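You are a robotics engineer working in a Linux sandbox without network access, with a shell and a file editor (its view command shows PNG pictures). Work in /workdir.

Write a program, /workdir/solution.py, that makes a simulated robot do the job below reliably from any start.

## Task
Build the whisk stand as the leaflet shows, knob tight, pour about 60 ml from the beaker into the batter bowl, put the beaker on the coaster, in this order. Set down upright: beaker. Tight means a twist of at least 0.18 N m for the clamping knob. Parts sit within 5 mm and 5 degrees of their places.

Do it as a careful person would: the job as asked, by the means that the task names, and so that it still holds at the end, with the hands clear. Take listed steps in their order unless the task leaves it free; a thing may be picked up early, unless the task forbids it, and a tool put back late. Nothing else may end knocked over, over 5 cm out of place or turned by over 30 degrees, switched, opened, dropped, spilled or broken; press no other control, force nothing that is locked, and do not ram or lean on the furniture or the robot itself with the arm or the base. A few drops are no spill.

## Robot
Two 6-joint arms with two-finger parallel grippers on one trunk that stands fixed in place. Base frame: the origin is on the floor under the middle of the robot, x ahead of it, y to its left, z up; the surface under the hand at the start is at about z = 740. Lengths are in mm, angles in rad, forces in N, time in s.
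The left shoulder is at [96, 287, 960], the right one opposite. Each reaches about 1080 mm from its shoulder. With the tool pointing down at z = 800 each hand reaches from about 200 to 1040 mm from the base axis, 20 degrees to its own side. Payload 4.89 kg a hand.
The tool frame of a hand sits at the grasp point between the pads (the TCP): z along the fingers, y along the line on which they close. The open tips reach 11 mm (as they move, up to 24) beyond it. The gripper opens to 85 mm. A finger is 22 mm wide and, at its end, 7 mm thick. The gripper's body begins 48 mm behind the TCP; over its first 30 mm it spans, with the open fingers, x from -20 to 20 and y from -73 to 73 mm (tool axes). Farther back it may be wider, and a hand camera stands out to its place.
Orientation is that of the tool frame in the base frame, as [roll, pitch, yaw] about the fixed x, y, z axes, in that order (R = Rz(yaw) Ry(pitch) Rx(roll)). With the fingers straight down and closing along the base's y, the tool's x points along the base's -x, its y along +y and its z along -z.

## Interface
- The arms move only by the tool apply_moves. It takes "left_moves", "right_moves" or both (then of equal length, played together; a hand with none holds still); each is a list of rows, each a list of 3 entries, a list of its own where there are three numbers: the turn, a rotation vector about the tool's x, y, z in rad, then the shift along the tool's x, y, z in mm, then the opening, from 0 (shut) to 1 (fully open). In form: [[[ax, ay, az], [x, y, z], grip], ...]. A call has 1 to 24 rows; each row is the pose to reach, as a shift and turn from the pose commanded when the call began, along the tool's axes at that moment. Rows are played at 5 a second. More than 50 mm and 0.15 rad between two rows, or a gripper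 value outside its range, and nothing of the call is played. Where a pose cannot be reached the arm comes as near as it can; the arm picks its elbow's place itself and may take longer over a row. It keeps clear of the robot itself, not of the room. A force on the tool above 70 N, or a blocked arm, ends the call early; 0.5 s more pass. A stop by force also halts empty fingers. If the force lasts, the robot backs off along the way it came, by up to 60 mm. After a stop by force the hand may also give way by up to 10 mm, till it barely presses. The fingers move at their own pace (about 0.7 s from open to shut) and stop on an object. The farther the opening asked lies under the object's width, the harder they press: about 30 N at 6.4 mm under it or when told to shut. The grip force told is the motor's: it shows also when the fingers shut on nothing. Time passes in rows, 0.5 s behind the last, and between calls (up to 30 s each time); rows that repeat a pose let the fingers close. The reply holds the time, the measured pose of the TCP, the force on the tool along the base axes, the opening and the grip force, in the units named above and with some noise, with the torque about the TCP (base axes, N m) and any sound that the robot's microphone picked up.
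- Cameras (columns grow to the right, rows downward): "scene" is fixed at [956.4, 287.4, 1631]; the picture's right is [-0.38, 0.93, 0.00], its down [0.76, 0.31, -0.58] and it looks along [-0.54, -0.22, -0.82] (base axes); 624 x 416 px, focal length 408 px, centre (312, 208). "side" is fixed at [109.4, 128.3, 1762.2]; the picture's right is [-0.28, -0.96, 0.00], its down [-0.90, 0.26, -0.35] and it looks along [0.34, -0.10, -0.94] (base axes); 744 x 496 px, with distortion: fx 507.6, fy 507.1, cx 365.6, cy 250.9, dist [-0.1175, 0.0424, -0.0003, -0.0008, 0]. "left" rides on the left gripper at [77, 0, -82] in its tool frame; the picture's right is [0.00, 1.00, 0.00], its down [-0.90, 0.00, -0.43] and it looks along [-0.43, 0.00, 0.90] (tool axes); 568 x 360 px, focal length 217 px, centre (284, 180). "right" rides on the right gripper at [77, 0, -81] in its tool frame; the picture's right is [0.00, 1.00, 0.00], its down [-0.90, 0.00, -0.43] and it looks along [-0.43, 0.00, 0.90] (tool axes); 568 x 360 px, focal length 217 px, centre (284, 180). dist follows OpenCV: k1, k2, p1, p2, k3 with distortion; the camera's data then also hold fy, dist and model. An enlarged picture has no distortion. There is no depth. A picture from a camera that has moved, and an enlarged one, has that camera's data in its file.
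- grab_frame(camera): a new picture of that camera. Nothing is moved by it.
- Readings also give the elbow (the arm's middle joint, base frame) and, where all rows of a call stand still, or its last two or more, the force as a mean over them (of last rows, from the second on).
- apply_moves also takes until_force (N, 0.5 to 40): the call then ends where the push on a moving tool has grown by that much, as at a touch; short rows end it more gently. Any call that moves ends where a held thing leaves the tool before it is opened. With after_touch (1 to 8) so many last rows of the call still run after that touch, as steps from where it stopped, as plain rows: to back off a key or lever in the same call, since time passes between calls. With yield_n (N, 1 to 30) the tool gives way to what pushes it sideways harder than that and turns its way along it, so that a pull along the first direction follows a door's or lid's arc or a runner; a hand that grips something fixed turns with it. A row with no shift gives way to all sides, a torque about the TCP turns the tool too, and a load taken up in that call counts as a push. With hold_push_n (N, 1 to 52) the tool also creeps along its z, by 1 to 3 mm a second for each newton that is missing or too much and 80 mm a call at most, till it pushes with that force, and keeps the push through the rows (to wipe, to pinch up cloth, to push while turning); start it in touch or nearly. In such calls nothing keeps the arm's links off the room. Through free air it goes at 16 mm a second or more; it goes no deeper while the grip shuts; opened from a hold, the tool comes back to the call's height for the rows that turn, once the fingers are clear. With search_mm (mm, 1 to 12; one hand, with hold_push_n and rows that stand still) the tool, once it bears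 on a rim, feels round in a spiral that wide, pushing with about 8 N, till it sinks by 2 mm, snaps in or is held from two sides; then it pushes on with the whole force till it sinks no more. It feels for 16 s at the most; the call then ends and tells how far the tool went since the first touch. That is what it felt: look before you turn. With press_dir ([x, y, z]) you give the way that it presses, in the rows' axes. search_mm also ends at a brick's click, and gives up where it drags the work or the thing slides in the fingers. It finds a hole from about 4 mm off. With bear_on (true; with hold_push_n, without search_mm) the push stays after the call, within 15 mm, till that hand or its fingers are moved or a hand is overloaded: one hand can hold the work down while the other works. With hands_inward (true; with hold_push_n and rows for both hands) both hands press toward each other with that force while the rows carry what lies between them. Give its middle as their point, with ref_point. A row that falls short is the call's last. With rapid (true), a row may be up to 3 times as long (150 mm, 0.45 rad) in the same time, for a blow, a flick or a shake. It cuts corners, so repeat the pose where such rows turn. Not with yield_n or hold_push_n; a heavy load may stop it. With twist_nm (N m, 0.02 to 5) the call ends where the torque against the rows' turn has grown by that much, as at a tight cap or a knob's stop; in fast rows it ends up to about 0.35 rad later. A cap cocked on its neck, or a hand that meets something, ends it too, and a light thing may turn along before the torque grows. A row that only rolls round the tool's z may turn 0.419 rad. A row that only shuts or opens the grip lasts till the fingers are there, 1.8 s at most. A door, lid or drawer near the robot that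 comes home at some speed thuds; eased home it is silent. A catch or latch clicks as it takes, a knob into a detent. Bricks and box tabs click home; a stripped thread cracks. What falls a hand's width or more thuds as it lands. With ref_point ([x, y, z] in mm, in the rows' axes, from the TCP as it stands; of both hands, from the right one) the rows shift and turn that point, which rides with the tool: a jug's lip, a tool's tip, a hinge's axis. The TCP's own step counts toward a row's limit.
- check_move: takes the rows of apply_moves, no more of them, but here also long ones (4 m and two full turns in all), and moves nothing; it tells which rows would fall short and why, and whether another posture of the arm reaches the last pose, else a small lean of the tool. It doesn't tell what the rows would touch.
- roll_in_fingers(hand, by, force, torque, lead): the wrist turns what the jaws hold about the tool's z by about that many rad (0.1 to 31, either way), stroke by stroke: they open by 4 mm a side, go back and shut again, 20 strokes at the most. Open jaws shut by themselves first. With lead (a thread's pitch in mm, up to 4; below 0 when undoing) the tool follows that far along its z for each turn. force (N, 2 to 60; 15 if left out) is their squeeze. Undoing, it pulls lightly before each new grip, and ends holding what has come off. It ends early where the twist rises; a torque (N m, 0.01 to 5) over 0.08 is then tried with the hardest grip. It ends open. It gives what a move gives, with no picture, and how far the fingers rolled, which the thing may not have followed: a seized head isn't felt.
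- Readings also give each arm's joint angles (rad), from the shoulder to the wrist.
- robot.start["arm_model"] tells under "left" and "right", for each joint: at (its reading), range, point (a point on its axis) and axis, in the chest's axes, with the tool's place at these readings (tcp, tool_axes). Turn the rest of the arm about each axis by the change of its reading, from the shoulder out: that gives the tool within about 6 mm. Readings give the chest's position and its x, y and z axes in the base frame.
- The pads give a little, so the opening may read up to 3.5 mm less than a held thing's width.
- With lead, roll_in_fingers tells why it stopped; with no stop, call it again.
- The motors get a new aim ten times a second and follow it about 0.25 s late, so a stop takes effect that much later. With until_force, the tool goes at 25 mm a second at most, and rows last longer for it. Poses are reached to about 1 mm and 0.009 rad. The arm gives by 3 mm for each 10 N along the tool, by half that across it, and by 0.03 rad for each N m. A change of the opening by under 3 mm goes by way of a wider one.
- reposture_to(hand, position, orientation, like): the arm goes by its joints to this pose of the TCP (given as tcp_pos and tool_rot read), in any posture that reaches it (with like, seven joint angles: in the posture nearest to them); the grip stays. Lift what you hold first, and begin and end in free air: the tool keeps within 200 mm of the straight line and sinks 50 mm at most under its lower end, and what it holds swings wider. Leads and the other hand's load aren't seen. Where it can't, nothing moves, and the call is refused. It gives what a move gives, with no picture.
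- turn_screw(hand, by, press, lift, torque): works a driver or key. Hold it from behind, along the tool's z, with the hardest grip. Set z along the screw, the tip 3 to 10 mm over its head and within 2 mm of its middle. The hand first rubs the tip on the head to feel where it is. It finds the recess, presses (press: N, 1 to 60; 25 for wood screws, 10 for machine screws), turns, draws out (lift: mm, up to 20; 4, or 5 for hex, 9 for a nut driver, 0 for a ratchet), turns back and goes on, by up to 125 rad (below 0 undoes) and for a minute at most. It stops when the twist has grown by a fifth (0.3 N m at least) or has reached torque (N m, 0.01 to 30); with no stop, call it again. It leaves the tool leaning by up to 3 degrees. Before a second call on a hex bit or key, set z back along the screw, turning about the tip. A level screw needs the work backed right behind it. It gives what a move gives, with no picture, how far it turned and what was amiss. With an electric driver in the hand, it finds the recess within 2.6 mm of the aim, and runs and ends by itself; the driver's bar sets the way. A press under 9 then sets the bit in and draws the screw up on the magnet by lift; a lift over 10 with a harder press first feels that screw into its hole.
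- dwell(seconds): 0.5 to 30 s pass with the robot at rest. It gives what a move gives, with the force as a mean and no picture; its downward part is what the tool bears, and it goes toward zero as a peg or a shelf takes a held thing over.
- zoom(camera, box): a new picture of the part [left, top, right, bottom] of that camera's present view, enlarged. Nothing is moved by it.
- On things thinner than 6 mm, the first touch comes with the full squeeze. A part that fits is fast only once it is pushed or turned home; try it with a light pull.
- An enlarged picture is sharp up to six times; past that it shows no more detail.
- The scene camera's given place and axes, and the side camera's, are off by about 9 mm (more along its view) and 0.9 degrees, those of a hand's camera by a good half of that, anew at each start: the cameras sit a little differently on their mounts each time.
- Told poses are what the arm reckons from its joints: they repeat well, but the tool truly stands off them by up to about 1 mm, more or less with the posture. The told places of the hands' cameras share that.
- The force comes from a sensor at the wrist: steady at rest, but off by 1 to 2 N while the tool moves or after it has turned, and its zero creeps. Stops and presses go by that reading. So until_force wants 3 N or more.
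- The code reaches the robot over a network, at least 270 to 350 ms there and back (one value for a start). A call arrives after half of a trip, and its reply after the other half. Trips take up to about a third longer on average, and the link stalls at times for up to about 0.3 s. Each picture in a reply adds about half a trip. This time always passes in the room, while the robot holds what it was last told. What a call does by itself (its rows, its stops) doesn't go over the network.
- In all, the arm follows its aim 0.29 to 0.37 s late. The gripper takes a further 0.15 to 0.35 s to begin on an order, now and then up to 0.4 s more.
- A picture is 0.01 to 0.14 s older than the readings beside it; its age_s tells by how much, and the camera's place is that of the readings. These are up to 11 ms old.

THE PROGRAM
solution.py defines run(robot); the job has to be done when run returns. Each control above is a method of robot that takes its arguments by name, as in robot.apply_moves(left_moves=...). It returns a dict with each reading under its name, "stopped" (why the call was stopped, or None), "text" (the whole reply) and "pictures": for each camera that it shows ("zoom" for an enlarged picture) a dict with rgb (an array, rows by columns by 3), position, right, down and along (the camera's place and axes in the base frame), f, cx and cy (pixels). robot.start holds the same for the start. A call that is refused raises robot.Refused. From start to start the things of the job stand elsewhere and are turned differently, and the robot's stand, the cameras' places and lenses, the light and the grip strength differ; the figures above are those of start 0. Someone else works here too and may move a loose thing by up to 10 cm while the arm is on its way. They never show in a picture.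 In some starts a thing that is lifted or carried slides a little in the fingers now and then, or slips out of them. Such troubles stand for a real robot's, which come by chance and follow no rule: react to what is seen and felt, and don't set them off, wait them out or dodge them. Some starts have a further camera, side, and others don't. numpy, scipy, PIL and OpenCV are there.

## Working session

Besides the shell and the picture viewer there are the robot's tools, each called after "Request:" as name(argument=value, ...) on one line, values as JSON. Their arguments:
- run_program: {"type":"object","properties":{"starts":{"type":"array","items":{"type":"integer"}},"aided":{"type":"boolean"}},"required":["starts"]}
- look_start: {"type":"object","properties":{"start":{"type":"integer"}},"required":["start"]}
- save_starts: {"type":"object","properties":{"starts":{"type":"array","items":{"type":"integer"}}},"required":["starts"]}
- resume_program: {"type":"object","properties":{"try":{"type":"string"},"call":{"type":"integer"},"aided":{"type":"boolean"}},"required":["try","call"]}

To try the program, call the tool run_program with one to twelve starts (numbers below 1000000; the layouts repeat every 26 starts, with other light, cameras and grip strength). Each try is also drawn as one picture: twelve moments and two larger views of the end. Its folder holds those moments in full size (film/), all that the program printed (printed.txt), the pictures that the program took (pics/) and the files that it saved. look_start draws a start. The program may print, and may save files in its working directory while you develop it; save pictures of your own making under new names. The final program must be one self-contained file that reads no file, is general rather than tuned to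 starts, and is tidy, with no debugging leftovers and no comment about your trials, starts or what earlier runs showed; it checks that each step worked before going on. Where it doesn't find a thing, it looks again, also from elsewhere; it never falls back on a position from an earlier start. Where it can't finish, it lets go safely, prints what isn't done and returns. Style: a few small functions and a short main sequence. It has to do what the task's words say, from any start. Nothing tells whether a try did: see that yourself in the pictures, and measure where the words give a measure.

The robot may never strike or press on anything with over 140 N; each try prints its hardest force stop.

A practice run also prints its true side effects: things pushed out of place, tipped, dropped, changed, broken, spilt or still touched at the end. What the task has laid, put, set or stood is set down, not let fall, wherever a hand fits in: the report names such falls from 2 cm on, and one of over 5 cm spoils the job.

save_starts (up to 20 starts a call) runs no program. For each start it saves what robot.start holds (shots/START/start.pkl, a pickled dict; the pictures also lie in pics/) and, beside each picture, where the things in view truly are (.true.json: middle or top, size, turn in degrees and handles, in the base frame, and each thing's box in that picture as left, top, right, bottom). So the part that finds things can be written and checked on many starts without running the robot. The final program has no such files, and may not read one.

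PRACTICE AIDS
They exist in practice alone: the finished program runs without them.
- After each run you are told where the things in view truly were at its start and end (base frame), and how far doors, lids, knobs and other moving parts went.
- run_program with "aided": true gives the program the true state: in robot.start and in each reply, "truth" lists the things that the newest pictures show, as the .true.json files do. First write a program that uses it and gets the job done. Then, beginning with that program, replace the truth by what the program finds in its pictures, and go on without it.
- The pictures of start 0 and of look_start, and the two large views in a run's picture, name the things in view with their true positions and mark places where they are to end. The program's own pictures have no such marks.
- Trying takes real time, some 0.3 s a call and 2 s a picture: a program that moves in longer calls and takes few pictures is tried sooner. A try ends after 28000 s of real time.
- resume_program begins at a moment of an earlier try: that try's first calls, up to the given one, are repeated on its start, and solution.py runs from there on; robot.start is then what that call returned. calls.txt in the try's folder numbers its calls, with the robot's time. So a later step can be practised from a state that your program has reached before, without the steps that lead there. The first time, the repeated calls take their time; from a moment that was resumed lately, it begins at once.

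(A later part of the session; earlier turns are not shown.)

```bash
cd /workdir && ls src tools tmp | head -100 && wc -l src/*.py && cat src/a_geometry.py src/b_shapes.py
```

```text
src:
a_geometry.py
b_shapes.py
c_body.py
d_vision.py
e_search.py
f_arm.py
g_look.py
h_grip.py
i_build.py
j_pour.py
z_main.py

tmp:
a.png
b.png
c.png
c1.py
c2.py
e1.py
found0.pkl
found1.pkl
found10.pkl
found11.pkl
found12.pkl
found13.pkl
found16.pkl
found17.pkl
found18.pkl
found19.pkl
found2.pkl
found3.pkl
found4.pkl
found6.pkl
found7.pkl
found9.pkl
h1.py
k1.py
l1.py
m1.py
m2.py
m3.py
m4.py
m5.py
mount0.pkl
nopour.py
o1.txt
o2.txt
p.py
p1.py
p2.py
p3.py
spots0.pkl
spots1.pkl
spots10.pkl
spots11.pkl
spots12.pkl
spots13.pkl
spots16.pkl
spots17.pkl
spots18.pkl
spots19.pkl
spots2.pkl
spots3.pkl
spots4.pkl
spots6.pkl
spots7.pkl
spots9.pkl
survey.py
t1.py
t2.py
t3.py

tools:
cal0.py
dev.py
dims.py
dry.py
dryall.sh
ed.py
hooks.py
lg.sh
mk.sh
mont.py
show.py
tr.py
v.py
   75 src/a_geometry.py
  212 src/b_shapes.py
   33 src/c_body.py
  134 src/d_vision.py
  146 src/e_search.py
  200 src/f_arm.py
   75 src/g_look.py
  186 src/h_grip.py
  171 src/i_build.py
   88 src/j_pour.py
   43 src/z_main.py
 1363 total
"""Builds the whisk stand, pours from the beaker into the bowl and sets the beaker on the coaster.

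Things are found by fitting their shapes to the pictures of the hand cameras. Lengths are in mm,
angles in rad, and a pose is a 4 x 4 matrix in the base frame.
"""
import collections
import contextlib
import functools
import itertools

import cv2
import numpy as np
from scipy.spatial.transform import Rotation

UP = np.array([0.0, 0.0, 1.0])
DOWN = np.diag([-1.0, 1.0, -1.0, 1.0])
inv, norm, rad = np.linalg.inv, np.linalg.norm, np.radians


class Trouble(Exception):
    """A step did not work."""


# ---------------------------------------------------------------- poses

def shift(x=0.0, y=0.0, z=0.0):
    pose = np.eye(4)
    pose[:3, 3] = x, y, z
    return pose


def turn(x=0.0, y=0.0, z=0.0):
    pose = np.eye(4)
    pose[:3, :3] = cv2.Rodrigues(np.array([x, y, z], float))[0]
    return pose


def step(six):
    return shift(*six[:3]) @ turn(*six[3:])


def rotvec(pose):
    return Rotation.from_matrix(pose[:3, :3]).as_rotvec()


def place(pose, points):
    return np.asarray(points) @ pose[:3, :3].T + pose[:3, 3]


def unit(vectors):
    return vectors / (norm(vectors, axis=-1, keepdims=True) + 1e-9)


def angle(a, b):
    return np.arccos(np.clip(unit(a) @ unit(b), -1, 1))


def upright(pose):
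    """The same place and heading, without the lean."""
    axis = unit(np.cross(pose[:3, 2], UP)) * angle(pose[:3, 2], UP)
    return shift(*pose[:3, 3]) @ turn(*axis) @ turn(*rotvec(pose))


def around(count):
    return np.arange(count) * 2 * np.pi / count


def between(a, b, mm, radians):
    """Poses on the straight way from a to b, at most so far apart, without a."""
    way = inv(a) @ b
    six = np.r_[way[:3, 3], rotvec(way)]
    count = int(max(norm(six[:3]) / mm, norm(six[3:]) / radians)) + 1
    return [a @ step(six * (k + 1) / count) for k in range(count)]


# ---------------------------------------------------------------- shapes

PLAIN, YELLOW, WOOD, ORANGE, BROWN, PURPLE, PINK, GREY, DARK = range(-1, 8)

# How far a fit may shift and turn a pose.
SLIDE = (30, 30, 1e-4, 1e-6, 1e-6, 0.3)
FLAT = (30, 30, 5, 1e-6, 1e-6, 0.3)
FREE = (30, 30, 30, 0.2, 0.2, 0.3)
SETTLED = (5, 5, 0.2, 0.002, 0.002, 0.05)
FIRM = (0.4, 0.3, 0.4, 0.003, 0.005, 0.003)
PINCHED = (5, 0.7, 5, 0.01, 0.1, 0.01)
RIM_HELD = (1, 1, 5, 0.05, 0.1, 0.03)


class Solid:
    """An outline of (radius, height) pairs swept round an upright axis at x.

    The sweep follows a circle, which ripple gives six lobes, or a square, which stretch lengthens along x.
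    """
    CELL, BORDER = 0.25, 12

    def __init__(self, outline, colour=PLAIN, square=False, x=0.0, stretch=0.0, ripple=0.0, clear=False, drawn=True):
        self.outline = np.array(outline, float)
        self.colour, self.square, self.x, self.stretch, self.ripple = colour, square, x, stretch, ripple
        self.clear, self.drawn = clear, drawn
        self.low = self.outline.min(0) - self.BORDER
        self.high = self.outline.max(0) + self.BORDER
        self.table = self.distance_table()
        self.wall, self.slope = self.wall_points()
        self.creases = self.crease_points()

    def distance_table(self):
        outline = np.where(self.outline * [1, np.nan] == 0, -2 * self.BORDER, self.outline)
        inside = np.zeros(((self.high - self.low) / self.CELL + 2).astype(int)[::-1], np.uint8)
        cv2.fillPoly(inside, [np.rint((outline - self.low) / self.CELL).astype(np.int32)], 1)
        outer, inner = (cv2.distanceTransform(part, cv2.DIST_L2, 5) for part in (1 - inside, inside))
        return (outer - np.maximum(inner - 1, 0)).T * self.CELL

    def wall_points(self):
        points, slopes = [], []
        for a, b in itertools.pairwise(self.outline):
            count = int(abs(b[1] - a[1]) / 2.1)
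            points += [a + (b - a) * (k + 0.5) / count for k in range(count)]
            slopes += [unit(b - a)] * count
        return np.reshape(points, (-1, 2)), np.reshape(slopes, (-1, 2))

    def corners(self, r, z):
        if self.square:
            return np.array([(self.x + i * (r + self.stretch), j * r, z) for i, j in ((1, 1), (-1, 1), (-1, -1), (1, -1))])
        bearings = around(int(9 * r ** 0.5 + 0.3))
        spokes = np.exp(1j * bearings) * (r - self.ripple * np.cos(6 * bearings))
        return np.c_[spokes.real + self.x, spokes.imag, np.full(len(spokes), z)]

    def crease_points(self):
        """Rows of point and direction along the solid's own edges."""
        rows = []
        for r, z in self.outline[self.outline[:, 0] > 0]:
            loop = self.corners(r, z)
            if not self.square:
                rows += list(np.c_[loop, unit(np.roll(loop, -1, 0) - np.roll(loop, 1, 0))])
            for a, b in zip(loop, np.roll(loop, -1, 0)) if self.square else ():
                count = int(2.1 * norm(b - a) ** 0.5)
                rows += [np.r_[a + (b - a) * t, unit(b - a)] for t in np.linspace(0.1, 0.9, count)]
        for point, slope in zip(self.wall, self.slope) if self.square else ():
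            loop = self.corners(*point)
            rows += list(np.c_[loop, unit(self.corners(*point + slope) - loop)])
        return np.array(rows)

    def skin(self, count=150):
        """Points spread over the surface."""
        a, b = self.outline[:-1], self.outline[1:]
        area = np.r_[0, np.cumsum(norm(b - a, axis=1) * (a + b)[:, 0])]
        r, z = (np.interp(np.linspace(0, area[-1], count), area, column) for column in self.outline.T)
        bearing = np.arange(count) * 2.4
        if self.square:
            r = r / np.maximum(abs(np.cos(bearing)), abs(np.sin(bearing)))
        x = r * np.cos(bearing) * (1 + self.stretch / self.outline[:, 0].max())
        return np.c_[x + self.x, r * np.sin(bearing), z]

    def edges(self, eye):
        """Creases and, where the solid is round, its limbs as seen from the eye."""
        if self.square:
            return self.creases
        (r, z), (dr, dz) = self.wall.T, self.slope.T
        towards = complex(eye[0] - self.x, eye[1])
        cosine = (r + dr / dz * (eye[2] - z)) / (abs(towards) + 1e-6)
        rows = [self.creases]
        for sign in (-1, 1):
            spoke = np.exp(1j * (np.angle(towards) + sign * np.arccos(np.clip(cosine, -1, 1))))
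            limb = np.c_[r * spoke.real + self.x, r * spoke.imag, z, dr * spoke.real, dr * spoke.imag, dz]
            rows.append(limb[abs(cosine) < 0.95])
        return np.vstack(rows)

    def distance(self, points):
        """Signed distance, a little short off the corners."""
        x, y = abs(points[..., 0] - self.x) - self.stretch, abs(points[..., 1])
        r = np.maximum(x, y) if self.square else np.sqrt(x * x + y * y)
        if self.ripple:
            r = r + self.ripple * np.cos(6 * np.arctan2(y, x))
        near_r = np.clip(r, self.low[0], self.high[0])
        near_z = np.clip(points[..., 2], self.low[1], self.high[1])
        beyond = np.sqrt((r - near_r) ** 2 + (points[..., 2] - near_z) ** 2)
        return beyond + self.table[((near_r - self.low[0]) / self.CELL + 0.5).astype(int),
                                   ((near_z - self.low[1]) / self.CELL + 0.5).astype(int)]


def rod(r, bottom, top, colour=PLAIN, **more):
    return Solid([(0, bottom), (r, bottom), (r, top), (0, top)], colour, **more)


def block(length, width, bottom, top, colour=PLAIN, **more):
    return rod(width / 2, bottom, top, colour, square=True, stretch=(length - width) / 2, **more)


class Thing:
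    """A rigid thing; its origin is in its underside, and it looks the same after a turn by 1 / fold."""

    def __init__(self, name, solids, fold=0, leans=(0,)):
        self.name, self.solids, self.fold, self.leans = name, solids, fold, leans
        self.pose, self.slack = None, FREE if any(leans) else FLAT
        self.seated, self.full = False, None
        skins = [solid.skin() for solid in solids]
        self.skin = np.vstack(skins)
        self.colours = np.repeat([solid.colour for solid in solids], [len(skin) for skin in skins])
        self.middle = (self.skin.min(0) + self.skin.max(0)) / 2
        self.radius = norm(self.skin - self.middle, axis=1).max()

    @property
    def centre(self):
        return place(self.pose, self.middle)

    def distance(self, pose, points, opaque=False):
        local = place(inv(pose), points)
        result = np.full(local.shape[:-1], np.inf)
        for solid in self.solids:
            if not (opaque and solid.clear):
                result = np.minimum(result, solid.distance(local))
        return result

    def others(self):
        return [thing for thing in THINGS if thing is not self and thing.pose is not None]

    def shows(self, pose, points, eye):
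        """Which of its points neither this thing nor another one hides from the eye."""
        rays = points + unit(eye - points) * np.geomspace(1.5, 130, 18)[:, None, None]
        middle = place(pose, self.middle)
        shown = self.distance(pose, rays, opaque=True).min(0) > -0.3
        for other in self.others():
            sight = middle + unit(eye - middle) * np.arange(0, 160, 20)[:, None]
            if other is not BOARD and other.distance(other.pose, sight, opaque=True).min() < self.radius:
                shown[shown] = other.distance(other.pose, rays[:, shown], opaque=True).min(0) > -0.5
        return shown

    def edges(self, pose, eye):
        """Points and directions of the edges that the eye sees."""
        rows = np.vstack([solid.edges(place(inv(pose), eye)) for solid in self.solids if solid.drawn])
        points, directions = place(pose, rows[:, :3]), rows[:, 3:] @ pose[:3, :3].T
        shown = self.shows(pose, points, eye)
        return points[shown], directions[shown]


def spigot(z):
    return Solid([(0, z), (11, z), (11, z + 9.2), (9, z + 12), (0, z + 12)])


TABLE_Z = 740.0
SOCKET_X, SEAT_X, RING_X = 87.0, -38.4, -108.2
ANY_LEAN = (0, 14, 28, 90)

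BOARD = Thing("board", [block(740, 320, 0, 8, YELLOW)], fold=2)
LEAFLET = Thing("leaflet", [block(420, 300, 0, 2, GREY)], fold=2, leans=(60,))
REST = Thing("column rest", [block(120, 60, 0, 36, WOOD)], fold=2)
HOLDER = Thing("whisk holder", [
    Solid([(0, 0), (36, 3.6), (26.6, 3.6), (26.6, 130), (22.9, 130), (22.9, 3.6), (0, 3.6)], WOOD, clear=True)])
COASTER = Thing("coaster", [rod(45, 0, 8, BROWN)], leans=(0, 10))
FOOT = Thing("foot", [
    block(234.6, 149.7, 0, 16, GREY),
    Solid([(10.3, 16), (19, 16), (19, 52), (12.3, 52), (10.3, 50), (10.3, 16)], GREY, square=True, x=SOCKET_X),
    Solid([(48, 16), (56, 16), (56, 20), (48, 19)], DARK, x=SEAT_X)], fold=1)
COLUMN = Thing("column", [
    block(20, 20, 0, 115), block(30, 30, 115, 120, GREY),
    block(14, 14, 120, 138, GREY), rod(3.8, 138, 150)], fold=4, leans=(0, 87))
BOWL = Thing("bowl", [
    Solid([(74, 75.5), (70.8, 75.5)], clear=True),
    Solid([(0, 0), (28, 0), (45, 6), (58, 18), (66, 32), (71, 50), (74, 75), (70.8, 75), (68, 50), (63, 33),
           (55, 20), (43, 9), (27, 4), (0, 4)], drawn=False)], leans=(0, 5))
ARM = Thing("holder arm", [
    Solid([(7.3, 0), (17, 0), (17, 20), (8.8, 20), (7.3, 18.5), (7.3, 0)], ORANGE, square=True),
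    Solid([(21.5, 0), (29, 0), (29, 20), (23, 20), (21.5, 18.5)], ORANGE, x=RING_X),
    block(66, 24, 2, 18, ORANGE, x=-49)], fold=1, leans=(0, 9))
KNOB = Thing("knob", [
    rod(11, 0, 11, DARK),
    Solid([(0, 11), (16, 11), (16, 23), (14, 25), (0, 25)], DARK, ripple=0.8)], fold=6, leans=(0, 5))
WHISK = Thing("whisk", [
    Solid([(0, 0), (10, 3), (16, 10), (18, 18), (15.5, 32), (2.5, 69.5), (0, 69.5)], clear=True, drawn=False),
    rod(6.3, 69.7, 91.7),
    Solid([(0, 91.7), (8.7, 91.7), (20.6, 103.7), (20.6, 122), (25.9, 122), (25.9, 142), (23.9, 144), (0, 144)], DARK),
    spigot(144)], leans=range(0, 106, 12))
MOTOR = Thing("motor", [
    rod(24.2, 0, 35.4, DARK), Solid([(0, 35.4), (24.4, 35.4), (23.7, 66), (0, 66)]),
    Solid([(0, 66), (23.2, 66), (22.5, 100), (0, 100)], DARK), spigot(100)], leans=(0, 10, 90))
BATTERY = Thing("battery", [
    Solid([(0, 0), (23.1, 0), (23.3, 36), (21, 41.1), (0, 43)], PURPLE)], leans=ANY_LEAN)
BEAKER = Thing("beaker", [
    Solid([(21.1, 0), (24.1, 4), (27.3, 85), (24.9, 85)], clear=True),
    Solid([(0, 0), (24.3, 0), (27.4, 85), (0, 85)], clear=True, drawn=False),
    rod(15, 5, 30, PINK, clear=True, drawn=False)], leans=(0, 9))

BARE_SPOTS = []
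THINGS = [BOARD, FOOT, LEAFLET, COASTER, REST, BOWL, BEAKER, BATTERY, ARM, MOTOR, WHISK, KNOB, COLUMN, HOLDER]
```

```bash
cd /workdir && cat src/c_body.py src/d_vision.py src/e_search.py
```

```text
# ---------------------------------------------------------------- the robot's own shape

def tip_z(opening):
    """How far the finger tips reach beyond the TCP."""
    return np.sqrt(57.2 ** 2 - (opening / 2 - 4.9) ** 2) - 32.4


def gripper_blocks(opening):
    """Corners of the parts of the gripper that its own camera sees."""
    y, tip = opening / 2, tip_z(opening)
    pad = [(y - 1, tip + 1.5), (y + 9, tip + 1.5), (y + 15, tip - 8), (y + 15, tip - 40), (y - 1, tip - 40)]
    joint = [(y - 1, tip - 36), (y + 15, tip - 36), (y + 34, tip - 44), (74, -85), (y - 1, tip - 50)]
    knuckle = [(y - 2, tip - 48), (y + 12, tip - 50), (50, -85), (5, -77)]
    palm = [(0, -58), (17, -58), (45, -85), (0, -85)]
    return [[(x, side * y, z) for y, z in outline for x in (-half, half)]
            for outline, half in ((pad, 12.5), (joint, 16), (knuckle, 21), (palm, 18)) for side in (-1, 1)]


@functools.cache
def gripper_balls(opening):
    """Balls (x, y, z, radius) that fill the gripper."""
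    y, tip = opening / 2, tip_z(opening)
    balls = [(x, y + 3.5, tip - back, 3.5) for x in (-7.5, 0, 7.5) for back in (3.5, 11, 18.5, 26, 34)]
    balls += [(x, y + 8, tip - back, 5.5) for x in (-3, 3) for back in (11, 21, 31)]
    balls += [(x, y + out, tip - back, 6.5) for x in (-8, 8) for out, back in ((7, 44), (16, 49), (25, 51))]
    balls += [(x, 13 + t * (y - 6), -77 + t * (tip + 33), 6.5) for x in (-12, 0, 12) for t in (0.3, 0.6)]
    balls += [(0, 63 + t * (y - 38), -78 + t * (tip + 27), 13) for t in (0, 0.35, 0.7)]
    balls += [(0, 8, -62, 14), (0, 25, -84, 21)]
    balls = [(x, side * y, z, r) for x, y, z, r in balls for side in (-1, 1)]
    balls += [(0, 0, z, 42) for z in (-130, -165, -200, -240, -275)]
    return np.array(balls + [(-43, 0, -101, 27), (80, 0, -98, 30), (55, 0, -115, 16)])


# ---------------------------------------------------------------- pictures

# Least and most log(red / green), log(green / blue) and lightness, from YELLOW to DARK.
COLOUR_RANGES = np.float32([
    (0.00, 0.35, 0.55, 9.00, 0.45, 9.00), (0.06, 0.30, 0.12, 0.58, 0.50, 9.00),
    (0.31, 0.90, 0.26, 0.95, 0.30, 9.00), (0.16, 0.50, 0.00, 0.36, 0.20, 0.78),
    (0.15, 9.00, -9.0, -0.33, 0.10, 9.00), (0.20, 0.70, -0.35, 0.20, 0.55, 9.00),
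    (-0.12, 0.13, -0.12, 0.15, 0.45, 9.00), (-0.20, 0.24, -0.33, 0.22, -9.0, 0.62)])


class View:
    """A picture of a hand's camera, whose told place is corrected by that hand's mount."""

    def __init__(self, picture, hand):
        axes = np.column_stack([picture[key] for key in ("right", "down", "along")])
        self.told = shift(*picture["position"]) @ turn(*rotvec(axes))
        self.hand, self.f = hand, picture["f"]
        self.centre = np.array([picture["cx"], picture["cy"]]) - 0.5
        self.rgb = cv2.GaussianBlur(np.asarray(picture["rgb"], np.float32), (0, 0), 0.7)
        self.free = np.zeros(self.rgb.shape[:2], np.uint8)
        self.free[3:-3, 3:-3] = 1
        for corners in gripper_blocks(hand.opening):
            pixels = self.project(place(hand.pose, corners))[0]
            cv2.fillConvexPoly(self.free, cv2.convexHull(pixels.astype(np.int32)), 0)

    @property
    def pose(self):
        return self.told @ self.hand.mount

    def project(self, points):
        local = place(inv(self.pose), points)
        depth = np.maximum(local[..., 2], 5)
        return local[..., :2] * self.f / depth[..., None] + self.centre, depth

    def colours(self):
        """How well each pixel fits each colour, from 0 to 1."""
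        r, g, b = np.moveaxis(np.log(self.rgb + 15), 2, 0)
        light = self.rgb.max(2) / np.percentile(self.rgb[..., 0], 88)
        shades = np.dstack([r - g, g - b, light])[:, :, None]
        inside = np.minimum(shades - COLOUR_RANGES[:, ::2], COLOUR_RANGES[:, 1::2] - shades).min(3)
        return np.clip(0.5 + inside / 0.12, 0, 1)


def sample(image, pixels):
    shape = pixels.shape[:-1] + image.shape[2:]
    if not len(pixels):
        return np.zeros(shape)
    flat = np.asarray(pixels, np.float32).reshape(len(pixels), -1, 2)
    return cv2.remap(image, flat, None, cv2.INTER_LINEAR).reshape(shape)


def match_edges(view, points, directions, reach):
    """Seeks the picture's edge within reach of each edge point.

    Gives the points in view, the way across each edge, the gap along it, the mm per pixel there and
    how clear the edge is (0 to 1).
    """
    pixels, depth = view.project(points)
    seen = sample(view.free, pixels) > 0
    points, pixels, scale = points[seen], pixels[seen], depth[seen] / view.f
    across = unit(np.cross(directions[seen], points - view.pose[:3, 3]))
    normal = across @ view.pose[:3, :2]
    scale, normal = scale * norm(normal, axis=1), unit(normal)
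    stride = np.maximum(reach / scale / 8, 0.6)
    ticks = np.arange(-10, 11)
    lines = pixels[:, None] + (normal * stride[:, None])[:, None] * ticks[:, None]
    aside = (normal[:, ::-1] * [1, -1] * np.maximum(0.7 / scale, 1)[:, None])[:, None]
    a, b, c = (sample(view.rgb, lines + k * aside) for k in (-1, 0, 1))
    line = (a + b + c) / 3
    jump = norm(line[:, 2:] - line[:, :-2], axis=2) / np.minimum(stride, 1.5)[:, None]
    jump *= sample(view.free, lines[:, 1:-1]) > 0
    before, peak, after = jump[:, :-2], jump[:, 1:-1], jump[:, 2:]
    gap = ticks[2:-2] + np.clip(0.5 * (after - before) / np.maximum(2 * peak - before - after, 1e-3), -1, 1)
    gap *= (stride * scale)[:, None]
    strength = np.maximum(peak - norm(a - c, axis=2)[:, 2:-2], 0) / (line[:, 2:-2].mean(2) + 60)
    clear = (peak >= np.maximum(before, after)) * strength ** 2 / (strength ** 2 + 0.07 ** 2)
    spread = np.maximum(0.6 * reach, scale)[:, None]
    best = np.arange(len(points)), np.argmax(clear * np.exp(-0.5 * (gap / spread) ** 2), axis=1)
    return points, across, gap[best], scale, clear[best]


def edge_rows(thing, pose, view, reach):
    """Each edge point's line of action (6 numbers about the base origin), its gap and its weight."""
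    points, across, gap, scale, clear = match_edges(view, *thing.edges(pose, view.pose[:3, 3]), reach)
    return np.c_[across, np.cross(points, across)], gap, np.hypot(0.5 * scale, 0.2 * reach), clear


def in_frame(lines, frame):
    """How a small step in that frame moves each edge point across its edge."""
    across, moment = lines[:, :3], lines[:, 3:] - np.cross(frame[:3, 3], lines[:, :3])
    return np.c_[across @ frame[:3, :3], moment @ frame[:3, :3]]


def solve(rows, gap, noise, clear, slack, so_far):
    """The robust least squares step; slack tells how far each unknown is expected to go in all."""
    change = np.zeros(len(slack))
    for width in (4, 2.5, 1.5, 1.5):
        weight = 0.1 * clear / noise ** 2 / (1 + ((gap - rows @ change) / noise / width) ** 2) ** 2
        change = np.linalg.solve(rows.T * weight @ rows + np.diag(slack ** -2.0),
                                 rows.T @ (weight * gap) - so_far / slack ** 2)
    return change


def fit(thing, pose, views, slack, reaches, frame=None):
    """Moves the pose until the thing's edges lie on those of the pictures."""
    frame = shift(*place(pose, thing.middle)) if frame is None else frame
    local, so_far = inv(frame) @ pose, np.zeros(6)
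    for reach in reaches:
        lines, *rest = map(np.concatenate, zip(*(edge_rows(thing, frame @ local, view, reach) for view in views)))
        change = solve(in_frame(lines, frame), *rest, np.array(slack), so_far)
        frame, so_far = frame @ step(change), so_far + change
    return frame @ local


def calibrate(hands, things, views, reaches):
    """Fits the cameras' mounts together with the poses of things that lie flat."""
    unknowns = [*hands, *things]
    slack = np.ravel([(6, 6, 6, 0.01, 0.01, 0.01)] * len(hands) + [SLIDE if t is BOARD else FLAT for t in things])
    for reach in reaches:
        found = []
        for thing, view in itertools.product(things, views):
            lines, *rest = edge_rows(thing, thing.pose, view, reach)
            rows = np.zeros((len(lines), len(unknowns), 6))
            rows[:, unknowns.index(thing)] = in_frame(lines, thing.pose)
            rows[:, unknowns.index(view.hand)] = -in_frame(lines, view.pose)
            found.append((rows.reshape(len(lines), len(slack)), *rest))
        change = solve(*map(np.concatenate, zip(*found)), slack, 0 * slack).reshape(-1, 6)
        for hand, six in zip(hands, change):
            hand.mount = hand.mount @ step(six)
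        for thing, six in zip(things, change[len(hands):]):
            thing.pose = thing.pose @ step(six)


# ---------------------------------------------------------------- finding things

class Cues:
    """For each cell of the space over the table, the colours and level edges that the views agree on."""
    CELL, BEARINGS = 4.0, 8

    def __init__(self, views, low=(130, -700, TABLE_Z), high=(1170, 640, TABLE_Z + 190)):
        self.low = np.array(low, float)
        xs, ys, zs = (np.arange(a, b, self.CELL) for a, b in zip(low, high))
        self.shape = len(zs), len(ys), len(xs)
        layers = [self.layers(view, (self.low + high) / 2) for view in views]
        self.grid = np.stack([self.level(views, layers, z) for z in zs], axis=1)
        self.grid *= self.over_table()
        self.cells = self.grid.reshape(len(self.grid), -1)

    def over_table(self):
        top = cv2.morphologyEx(np.uint8(self.grid[YELLOW, 0] + self.grid[WOOD, 0] > 3), cv2.MORPH_OPEN, np.ones((9, 9)))
        return cv2.dilate(cv2.fillConvexPoly(top, cv2.convexHull(cv2.findNonZero(top)), 1), np.ones((15, 15)))

    def bare_spots(self):
        """Places with a hand's width of bare table all round."""
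        bare = np.pad(np.uint8(self.grid[WOOD, 0] > 3), 1)
        room = cv2.distanceTransform(cv2.medianBlur(bare, 5), cv2.DIST_L2, 5)[1::8, 1::8] * self.CELL
        return [self.low + 8 * self.CELL * np.array([x, y, 0]) for y, x in np.argwhere(room > 95)]

    def strike(self, thing):
        """Takes out the cues that a found thing explains."""
        margin = 30 if thing is LEAFLET else 3
        skin = place(thing.pose, thing.skin) - self.low
        low = np.clip((skin.min(0) - margin - 8) // self.CELL, 0, self.shape[::-1]).astype(int)
        high = np.clip((skin.max(0) + margin + 8) // self.CELL, 0, self.shape[::-1]).astype(int)
        cells = np.indices(high - low).reshape(3, -1).T + low
        x, y, z = cells[thing.distance(thing.pose, self.low + self.CELL * cells) < margin].T
        self.grid[:, z, y, x] = 0

    def layers(self, view, middle):
        blur = 0.3 * self.CELL * view.f / norm(middle - view.pose[:3, 3])
        stack = np.dstack([np.log(view.rgb + 50), view.free, view.colours]).astype(np.float32)
        return [cv2.GaussianBlur(stack[..., k:k + 4], (0, 0), blur) for k in (0, 4, 8)]

    def level(self, views, layers, z):
        plane = np.array([[self.CELL, 0, self.low[0]], [0, self.CELL, self.low[1]], [0, 0, z], [0, 0, 1]])
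        count, total = 0.7, 0
        for view, images in zip(views, layers):
            lens = np.array([[view.f, 0, view.centre[0]], [0, view.f, view.centre[1]], [0, 0, 1]])
            warp = lens @ inv(view.pose)[:3] @ plane
            flat = [channel for image in images for channel in cv2.split(cv2.warpPerspective(
                image, warp, self.shape[:0:-1], flags=cv2.WARP_INVERSE_MAP | cv2.INTER_LINEAR))]
            seen = cv2.erode(np.float32(flat[3] > 0.99), None)
            dx, dy = (np.array([cv2.Sobel(c, -1, k, 1 - k) for c in flat[:3]]) for k in (1, 0))
            xx, yy, xy = (dx * dx).sum(0), (dy * dy).sum(0), (dx * dy).sum(0)
            energy = xx + yy + 0.15
            total = total + seen * np.array([(yy - xx) / energy, -2 * xy / energy, *flat[4:]])
            count = count + seen
        edges = [total[0] * np.cos(double) + total[1] * np.sin(double) for double in around(self.BEARINGS)]
        return np.rint(np.clip(np.array([*total[2:], *edges]) / count, 0, 1) * 7).astype(np.uint8)

    def best_places(self, thing, attitude, rise):
        """The best scores and poses of the thing in that attitude, with its lowest point up to rise."""
        corner = place(attitude, thing.skin).min(0)
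        pose, eye = shift(*-corner) @ attitude, UP * 1e5
        points, directions = thing.edges(pose, eye)
        bearing = np.rint(np.arctan2(directions[:, 1], directions[:, 0]) / np.pi * self.BEARINGS) % self.BEARINGS
        edges = np.c_[points / self.CELL, bearing + len(COLOUR_RANGES)][abs(directions[:, 2]) < 0.9]
        skin = place(pose, thing.skin)
        skin = np.c_[skin / self.CELL, thing.colours][thing.shows(pose, skin, eye) & (thing.colours != PLAIN)]
        groups = [[edges[::2], edges[1::2]], [skin[skin[:, 3] == colour] for colour in set(skin[:, 3])]]
        size = (int(rise / self.CELL) + 1) * self.shape[1] * self.shape[2]
        edge, colour = (sum(self.votes(group, size) // len(kind) for group in kind) for kind in groups)
        score = np.multiply(edge, np.uint8(colour // 2 + 15), dtype=np.uint16).reshape(-1, *self.shape[1:])
        for _ in range(4):
            z, y, x = np.unravel_index(score.argmax(), score.shape)
            yield int(score[z, y, x]), shift(*self.low + self.CELL * np.array([x, y, z])) @ pose
            score[:, max(y - 6, 0):y + 7, max(x - 6, 0):x + 7] = 0

    def votes(self, marks, size):
        """For each shift of the marks (cell and cue), the sum of the cues under 36 of them."""
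        marks = np.rint(marks[marks[:, 2] < self.shape[0]]).astype(int)
        total = np.zeros(size, np.uint8)
        for x, y, z, cue in marks[np.arange(36) * len(marks) // 36] if len(marks) else ():
            cells = self.cells[cue, max((z * self.shape[1] + y) * self.shape[2] + x, 0):][:size]
            total[:len(cells)] += cells
        return total


def attitudes(thing):
    """The ways in which the thing may stand, lean or lie."""
    count = int(2 * np.pi * thing.radius / 10) + 1
    for lean in rad(thing.leans):
        if lean > 1:
            yield from (turn(z=heading) @ turn(x=lean) for heading in around(count))
        elif not thing.fold:
            yield from (turn(z=heading) @ turn(x=lean) for heading in around(int(count * np.sin(lean)) + 1))
        elif lean == 0:
            yield from (turn(z=heading / thing.fold) for heading in around(count // thing.fold + 2))


def likeness(thing, pose, views):
    """How well the views show the thing's edges at that pose, from 0 to 1."""
    scores = [np.zeros(20)]
    for view in views:
        _, _, gap, scale, clear = match_edges(view, *thing.edges(pose, view.pose[:3, 3]), 1.5)
        scores.append(clear * np.exp(-0.5 * gap ** 2 / (0.2 + 0.4 * scale ** 2)))
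    return np.concatenate(scores).mean()


def tint(thing, pose, views):
    """How well the views show the thing's colours at that pose, from 0.3 to 1."""
    skin, scores = place(pose, thing.skin), [np.zeros(3)]
    for view in views:
        pixels = view.project(skin)[0]
        seen = (sample(view.free, pixels) > 0) & thing.shows(pose, skin, view.pose[:3, 3]) & (thing.colours != PLAIN)
        columns, rows = np.rint(pixels[seen]).astype(int).T
        scores.append(view.colours[rows, columns, thing.colours[seen]])
    return min(1, 0.3 + np.concatenate(scores).mean()) if thing.colours.max() > PLAIN else 1


def overlaps(thing, pose):
    skin = place(pose, thing.skin)
    return any(np.mean(other.distance(other.pose, skin) < -3) > 0.12 for other in thing.others())


def guesses(thing, cues):
    """Distinct likely poses, the best first, upright and other ones in turn."""
    rise = 60 if thing in (WHISK, KNOB) else 24 if any(thing.leans) else 8
    hits = [hit for attitude in attitudes(thing) for hit in cues.best_places(thing, attitude, rise)]
    ends = thing.middle + thing.radius * np.array([UP, -UP, (thing.fold == 1, 0, 0)])
    kinds = [], []
    for _, pose in sorted(hits, key=lambda hit: -hit[0]):
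        kind = kinds[int(pose[2, 2] < 0.8)]
        if len(kind) < 10 and all(norm(place(pose, ends) - place(guess, ends), axis=1).max() > 30 for guess in kind):
            kind.append(pose)
    return [pose for pair in itertools.zip_longest(*kinds) for pose in pair if pose is not None]


def search(thing, views, cues):
    """The likeness and the pose of the best match for the thing."""
    best = 0, None
    for tried, guess in enumerate(guesses(thing, cues)):
        pose = fit(thing, guess, views, thing.slack, (7, 5, 3, 2))
        score = 0 if overlaps(thing, pose) else likeness(thing, pose, views) * tint(thing, pose, views)
        if score > best[0]:
            best = score, pose
        if tried >= 3 and best[0] > 0.45:
            break
    return best
```

```bash
cd /workdir && cat src/f_arm.py src/g_look.py
```

```text
# ---------------------------------------------------------------- arms

def lost(thing, how="is not where it was"):
    """Forgets where the thing is, or the stand that it is part of."""
    (FOOT if thing.seated else thing).pose = None
    return Trouble(f"the {thing.name} {how}")


class Hand:
    """One arm with its gripper and its camera."""
    UPPER_ARM, FOREARM, ASIDE, WRIST, TOOL = 425, 392, 134, 100, 242

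    def __init__(self, robot, name):
        self.robot, self.name, self.side = robot, name, 1 if name == "left" else -1
        self.base = np.add(robot.start["chest position"], robot.start["arm_model"][name]["point"][0])
        self.other = self.held = self.hold = self.pinch = None
        self.grip, self.mount, self.heard = 1.0, np.eye(4), ""
        self.home = lookout(self, 330, 600, 1230, 0, 0)
        self.parked = self.arm(self.home)[1]
        self.read(robot.start)
        self.wide = View(robot.start["pictures"][name], self)
        self.bracket = inv(self.pose) @ self.wide.told

    def read(self, reply):
        axes = Rotation.from_euler("xyz", reply[self.name + "_tool_rot"]).as_rotvec()
        self.pose = shift(*reply[self.name + "_tcp_pos"]) @ turn(*axes)
        self.opening, self.force = reply[self.name + "_opening"], np.array(reply[self.name + "_wrist_force"])
        self.balls = np.vstack([self.arm(self.pose)[1], gripper_at(self.pose, self.opening)[::-3]])
        return reply

    def play(self, poses, **options):
        """Moves through the poses and gives the last reply."""
        while True:
            poses = between(self.pose, poses[0], 49, 0.149) + poses[1:]
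            ways, poses = [inv(self.pose) @ pose for pose in poses[:23]], poses[23:]
            rows = [[rotvec(way).tolist(), way[:3, 3].tolist(), self.grip] for way in ways + ways[-1:]]
            reply = self.read(self.robot.apply_moves(**{self.name + "_moves": rows}, **options))
            self.heard += reply["text"].partition("heard:")[2]
            if self.held and (self.opening < self.pinch.width / 4 or "left the tool" in reply["text"]):
                thing, self.held = self.held, None
                raise lost(thing, "slipped out")
            if reply["stopped"] or not poses:
                return reply

    def go(self, pose, mm=20, **options):
        return self.play(between(self.pose, pose, mm, 0.1), **options)

    def open_to(self, opening):
        self.grip = min(opening / 85, 1.0)
        return self.play([self.pose])

    def look(self, points=None):
        """A new view, enlarged so that it just shows the points."""
        if points is None:
            return View(self.robot.grab_frame(camera=self.name)["pictures"][self.name], self)
        self.wide.told = self.pose @ self.bracket
        size = np.array(self.wide.free.shape[::-1], float)
        pixels = np.clip(self.wide.project(points)[0], 0, size)
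        part = size * np.clip(((np.ptp(pixels, axis=0) + 24) / size).max(), 1 / 5, 0.99)
        corner = np.clip((pixels.min(0) + pixels.max(0) - part) / 2, 0, size - part)
        box = np.r_[corner, corner + part].tolist()
        return View(self.robot.zoom(camera=self.name, box=box)["pictures"]["zoom"], self)

    def posture(self, pose):
        """Swing, reach and height of the wrist, and pitch, roll and twist of the tool."""
        x, y, height = place(pose, -self.TOOL * UP) - self.base
        reach = np.sqrt(max(x * x + y * y - self.ASIDE ** 2, 0))
        swing = np.arctan2(y, x) + self.side * np.arctan2(self.ASIDE, reach)
        axes = turn(z=-swing) @ pose @ DOWN
        return np.array([swing, reach, height, np.arctan2(axes[0, 2], axes[2, 2]),
                         -np.arcsin(np.clip(axes[1, 2], -1, 1)), np.arctan2(axes[1, 0], axes[1, 1])])

    def pose_of(self, posture):
        swing, reach, height, pitch, roll, twist = posture
        wrist = shift(*self.base) @ turn(z=swing) @ shift(reach, -self.side * self.ASIDE, height)
        return wrist @ turn(y=pitch) @ turn(x=roll) @ turn(z=twist) @ DOWN @ shift(z=self.TOOL)

    def arm(self, pose):
        """How far the joints stay from their limits at that pose, and balls that fill the arm."""
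        swing, reach, height, pitch, roll, twist = self.posture(pose)
        out, up = reach - self.WRIST * np.cos(pitch), height + self.WRIST * np.sin(pitch)
        a, b = self.UPPER_ARM, self.FOREARM
        bend = np.arccos(np.clip((out * out + up * up - a * a - b * b) / (2 * a * b), -1, 1))
        lean = np.arctan2(out, up) - np.arctan2(b * np.sin(bend), a + b * np.cos(bend))
        slack = min(2.2 - abs(swing), 1.8 - abs(lean), bend - 0.2, 2.8 - bend, (reach - 60) / 300,
                    2.9 - abs(lean + bend - pitch - 1.8), 1.35 - abs(roll), 3.0 - abs(twist))
        elbow = a * np.sin(lean), a * np.cos(lean)
        balls = [(t * elbow[0], 138, t * elbow[1], 60) for t in (0, 0.25, 0.5, 0.75, 1)]
        balls += [(out + t * (elbow[0] - out), 7, up + t * (elbow[1] - up), 48) for t in (1, 0.8, 0.6, 0.4, 0.2, 0)]
        balls = np.array(balls + [(out, 70, up, 48), (out, self.ASIDE, up, 55), (reach, self.ASIDE, height, 55)])
        balls[:, :3] = place(turn(z=swing), balls[:, :3] * [1, -self.side, 1]) + self.base
        return slack, balls


def gripper_at(pose, opening):
    balls = gripper_balls(int(min(opening, 85)))
    return np.c_[place(pose, balls[:, :3]), balls[:, 3]]


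def ball_gap(a, b):
    return (norm(a[:, None, :3] - b[:, :3], axis=2) - a[:, 3:] - b[:, 3]).min()


def gaps(balls, but=()):
    """How far the balls stay from the table, from the robot's trunk and from each thing near them."""
    (x, y, z, r), points = balls.T, balls[:, :3]
    found = [z - TABLE_Z - r, np.minimum(np.maximum(x - 160, z - 810), np.hypot(x, y) - 70) - r]
    for thing in THINGS:
        if thing.pose is not None and thing not in but:
            near = norm(points - thing.centre, axis=1) < thing.radius + r + 40
            if near.any():
                found.append(thing.distance(thing.pose, points[near]) - r[near])
    return np.array([gap.min() for gap in found])


def strain(hand, pose, opening, but=()):
    """How awkward and cramped a pose is; infinite where it is out of reach or touches something."""
    slack, arm = hand.arm(pose)
    if slack < 0.05:
        return np.inf
    gripper = gripper_at(pose, opening)
    room = np.r_[gaps(np.vstack([arm, gripper]), but), ball_gap(arm[:10], gripper[-14:]),
                 ball_gap(np.vstack([arm, gripper[-14:]]), hand.other.parked) / 4 - 15]
    if room.min() < 1:
        return np.inf
    return 0.3 / min(slack, 0.8) + np.maximum(4 / room - 0.1, 0).sum() + 1 + pose[2, 2]


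def room_at(hand, pose):
    """The least gap round the arm and its load; below 0 where the pose is out of reach."""
    slack, arm = hand.arm(pose)
    if slack < 0:
        return -100
    gripper = gripper_at(pose, max(hand.opening, 85 * hand.grip))
    balls = np.vstack([arm, gripper])
    if hand.held:
        skin = place(pose @ hand.hold, hand.held.skin[::3])
        balls = np.vstack([balls, np.c_[skin, np.zeros(len(skin))]])
    return min(*gaps(balls, [hand.held]), ball_gap(balls[::2], hand.other.balls) - 30, ball_gap(arm[:10], gripper[-14:]) + 20)


def sweeps(hand, start, end, arch):
    """Arched ways across: the one that is easiest for the joints or those that keep the beaker upright."""
    a, b = hand.posture(start), hand.posture(end)
    span, bulge = abs(b - a), np.array([0, 500 - (a[1] + b[1]) / 2, 400, 0, 0, 0]) * arch / 400
    length = norm([span[0] * max(a[1], b[1]) + hand.TOOL * norm(span[3:5]), *(span + 3 * abs(bulge))[1:3]])
    yaw = rotvec(end @ inv(start))[2]
    for yaw in (yaw, yaw - np.copysign(2 * np.pi, yaw)) if hand.held is BEAKER else (0,):
        count = max(norm([span[0] + span[5], *span[3:5]]) / 0.07, abs(yaw) / 0.05, length / (15 if yaw else 22))
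        parts = np.linspace(0, 1, int(count) + 2)[1:-1]
        poses = [hand.pose_of(a + t * (b - a) + 4 * t * (1 - t) * bulge) for t in parts]
        if hand.held is BEAKER:
            poses = [shift(*place(pose, -hand.TOOL * UP)) @ turn(z=t * yaw) @ turn(*rotvec(start)) @ shift(z=hand.TOOL)
                     for t, pose in zip(parts, poses)]
        yield poses + [end]


def headroom(hand, pose):
    """How far the hand can go straight up from the pose."""
    need = min(room_at(hand, pose), 8) - 4
    return next((z for z in range(0, 400, 20) if room_at(hand, shift(z=z + 20) @ pose) < need), 400)


def route(hand, goal):
    """The lowest clear way to the goal: up, across and down."""
    def clear(pose):
        need = min(room - 3 + norm((pose - end)[:2, 3]) / 8 for room, end in zip(rooms, ends))
        return room_at(hand, pose) > (min(need, 10) if tight else 25)

    ends = hand.pose, goal
    rooms, rises = [max(room_at(hand, end), 0) for end in ends], [headroom(hand, end) for end in ends]
    lowest = 780 if norm((goal - hand.pose)[:2, 3]) < 170 else 930
    for tight, arch, height in itertools.product((False, True), (0, 100, 250), range(lowest, 1300, 50)):
        tops = [shift(z=np.clip(height - end[2, 3], 0, rise)) @ end for end, rise in zip(ends, rises)]
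        for across in sweeps(hand, *tops, arch):
            if all(map(clear, across[::-5] + across)):
                legs = between(hand.pose, tops[0], 22, 1), across, between(tops[1], goal, 22, 1)
                stops = [hand.pose] + [pose for leg in legs for pose in leg[1::2] + leg[-1:]]
                return [pose for a, b in itertools.pairwise(stops) for pose in between(a, b, 48, 0.145)]
    raise Trouble(f"the {hand.name} arm finds no clear way")


def travel(hand, goal):
    stopped = hand.play(route(hand, goal))["stopped"]
    if stopped or norm((hand.pose - goal)[:3, 3]) > 15:
        raise Trouble(f"the {hand.name} arm fell short ({stopped})")


def lookout(hand, x, y, z, yaw, tilt):
    """The tool's pose with its camera at that place, mirrored for the right hand."""
    return shift(x, hand.side * y, z) @ turn(z=-hand.side * rad(yaw)) @ turn(y=-rad(tilt)) @ DOWN @ shift(-77, 0, 81)


def park(hand):
    """Swings the arm out to its side; a load keeps its lean."""
    home = hand.pose_of(np.r_[hand.posture(hand.home)[:3], hand.posture(hand.pose if hand.held else hand.home)[3:]])
    if norm((hand.pose - home)[:3, 3]) > 20:
        travel(hand, home)


# ---------------------------------------------------------------- looking

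LOOKOUTS = [(300, 40, 1200, 0, 5), (520, 30, 1190, -90, -15), (720, 200, 1220, -140, 5),
            (680, 330, 1220, 0, -15), (540, 500, 1200, 90, 10), (360, 300, 1200, 20, -20)]
LIKE_ENOUGH = 0.25


def tour(hands, raised=0):
    """Views of the whole table by each free hand in turn."""
    views = []
    for hand in (hand for hand in hands if not hand.held):
        park(hand.other)
        hand.grip = 1.0
        for spot in LOOKOUTS:
            with contextlib.suppress(Trouble):
                travel(hand, shift(z=raised) @ lookout(hand, *spot))
                views.append(hand.look())
    return views


def find(things, views):
    """Seeks the things; those that the views don't show are left without a pose."""
    cues = Cues(views)
    BARE_SPOTS[:] = cues.bare_spots()
    for thing in things:
        thing.pose = None
    for thing in sorted(THINGS, key=things.__contains__):
        if thing in things:
            score, pose = search(thing, views, cues)
            thing.pose = pose if score > LIKE_ENOUGH else None
        if thing.pose is not None and thing is not BOARD:
            cues.strike(thing)


def first_calibration(hands, views):
    """Takes for the foot the guess that the cameras' mounts can be fitted to best."""
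    trials = []
    for guess in guesses(FOOT, Cues(views, high=(1170, 640, TABLE_Z + 70)))[:5]:
        FOOT.pose, hands[0].mount, hands[1].mount = guess, np.eye(4), np.eye(4)
        calibrate(hands, [FOOT], views, (16, 12, 9, 6, 4, 3, 2))
        trials.append((likeness(FOOT, FOOT.pose, views), [hand.mount for hand in hands]))
        if trials[-1][0] > 0.55:
            break
    hands[0].mount, hands[1].mount = max(trials, key=lambda trial: trial[0])[1]


def survey(hands):
    views = tour(hands)
    first_calibration(hands, views)
    find(THINGS, views)
    flat = [thing for thing in (BOARD, FOOT, REST) if thing.pose is not None]
    if BOARD in flat:
        BOARD.pose[2, 3] = TABLE_Z + 0.2
    calibrate(hands, flat, views, (4, 3, 2, 2))
    for thing in THINGS:
        if thing.pose is not None and thing not in flat:
            thing.pose = fit(thing, thing.pose, views, thing.slack, (3, 2))
    missing = [thing for thing in THINGS if thing.pose is None]
    if missing:
        find(missing, views + tour(hands[::-1], 80))


def seek(hands, needed, raised):
    """Looks round again where a needed thing is lost, for it and for all that has moved."""
    if any(thing.pose is None for thing in needed):
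        views = tour(sorted(hands, key=lambda hand: -norm(hand.pose - hand.home)), raised)
        find([thing for thing in THINGS if not (thing.seated or holder(hands, thing))
              and (thing.pose is None or likeness(thing, thing.pose, views) < LIKE_ENOUGH)], views)
        for thing in needed:
            if thing.pose is None:
                raise Trouble(f"the {thing.name} is not to be seen")
        for thing in SEATS:
            thing.pose = seat(thing) if thing.seated else thing.pose
```

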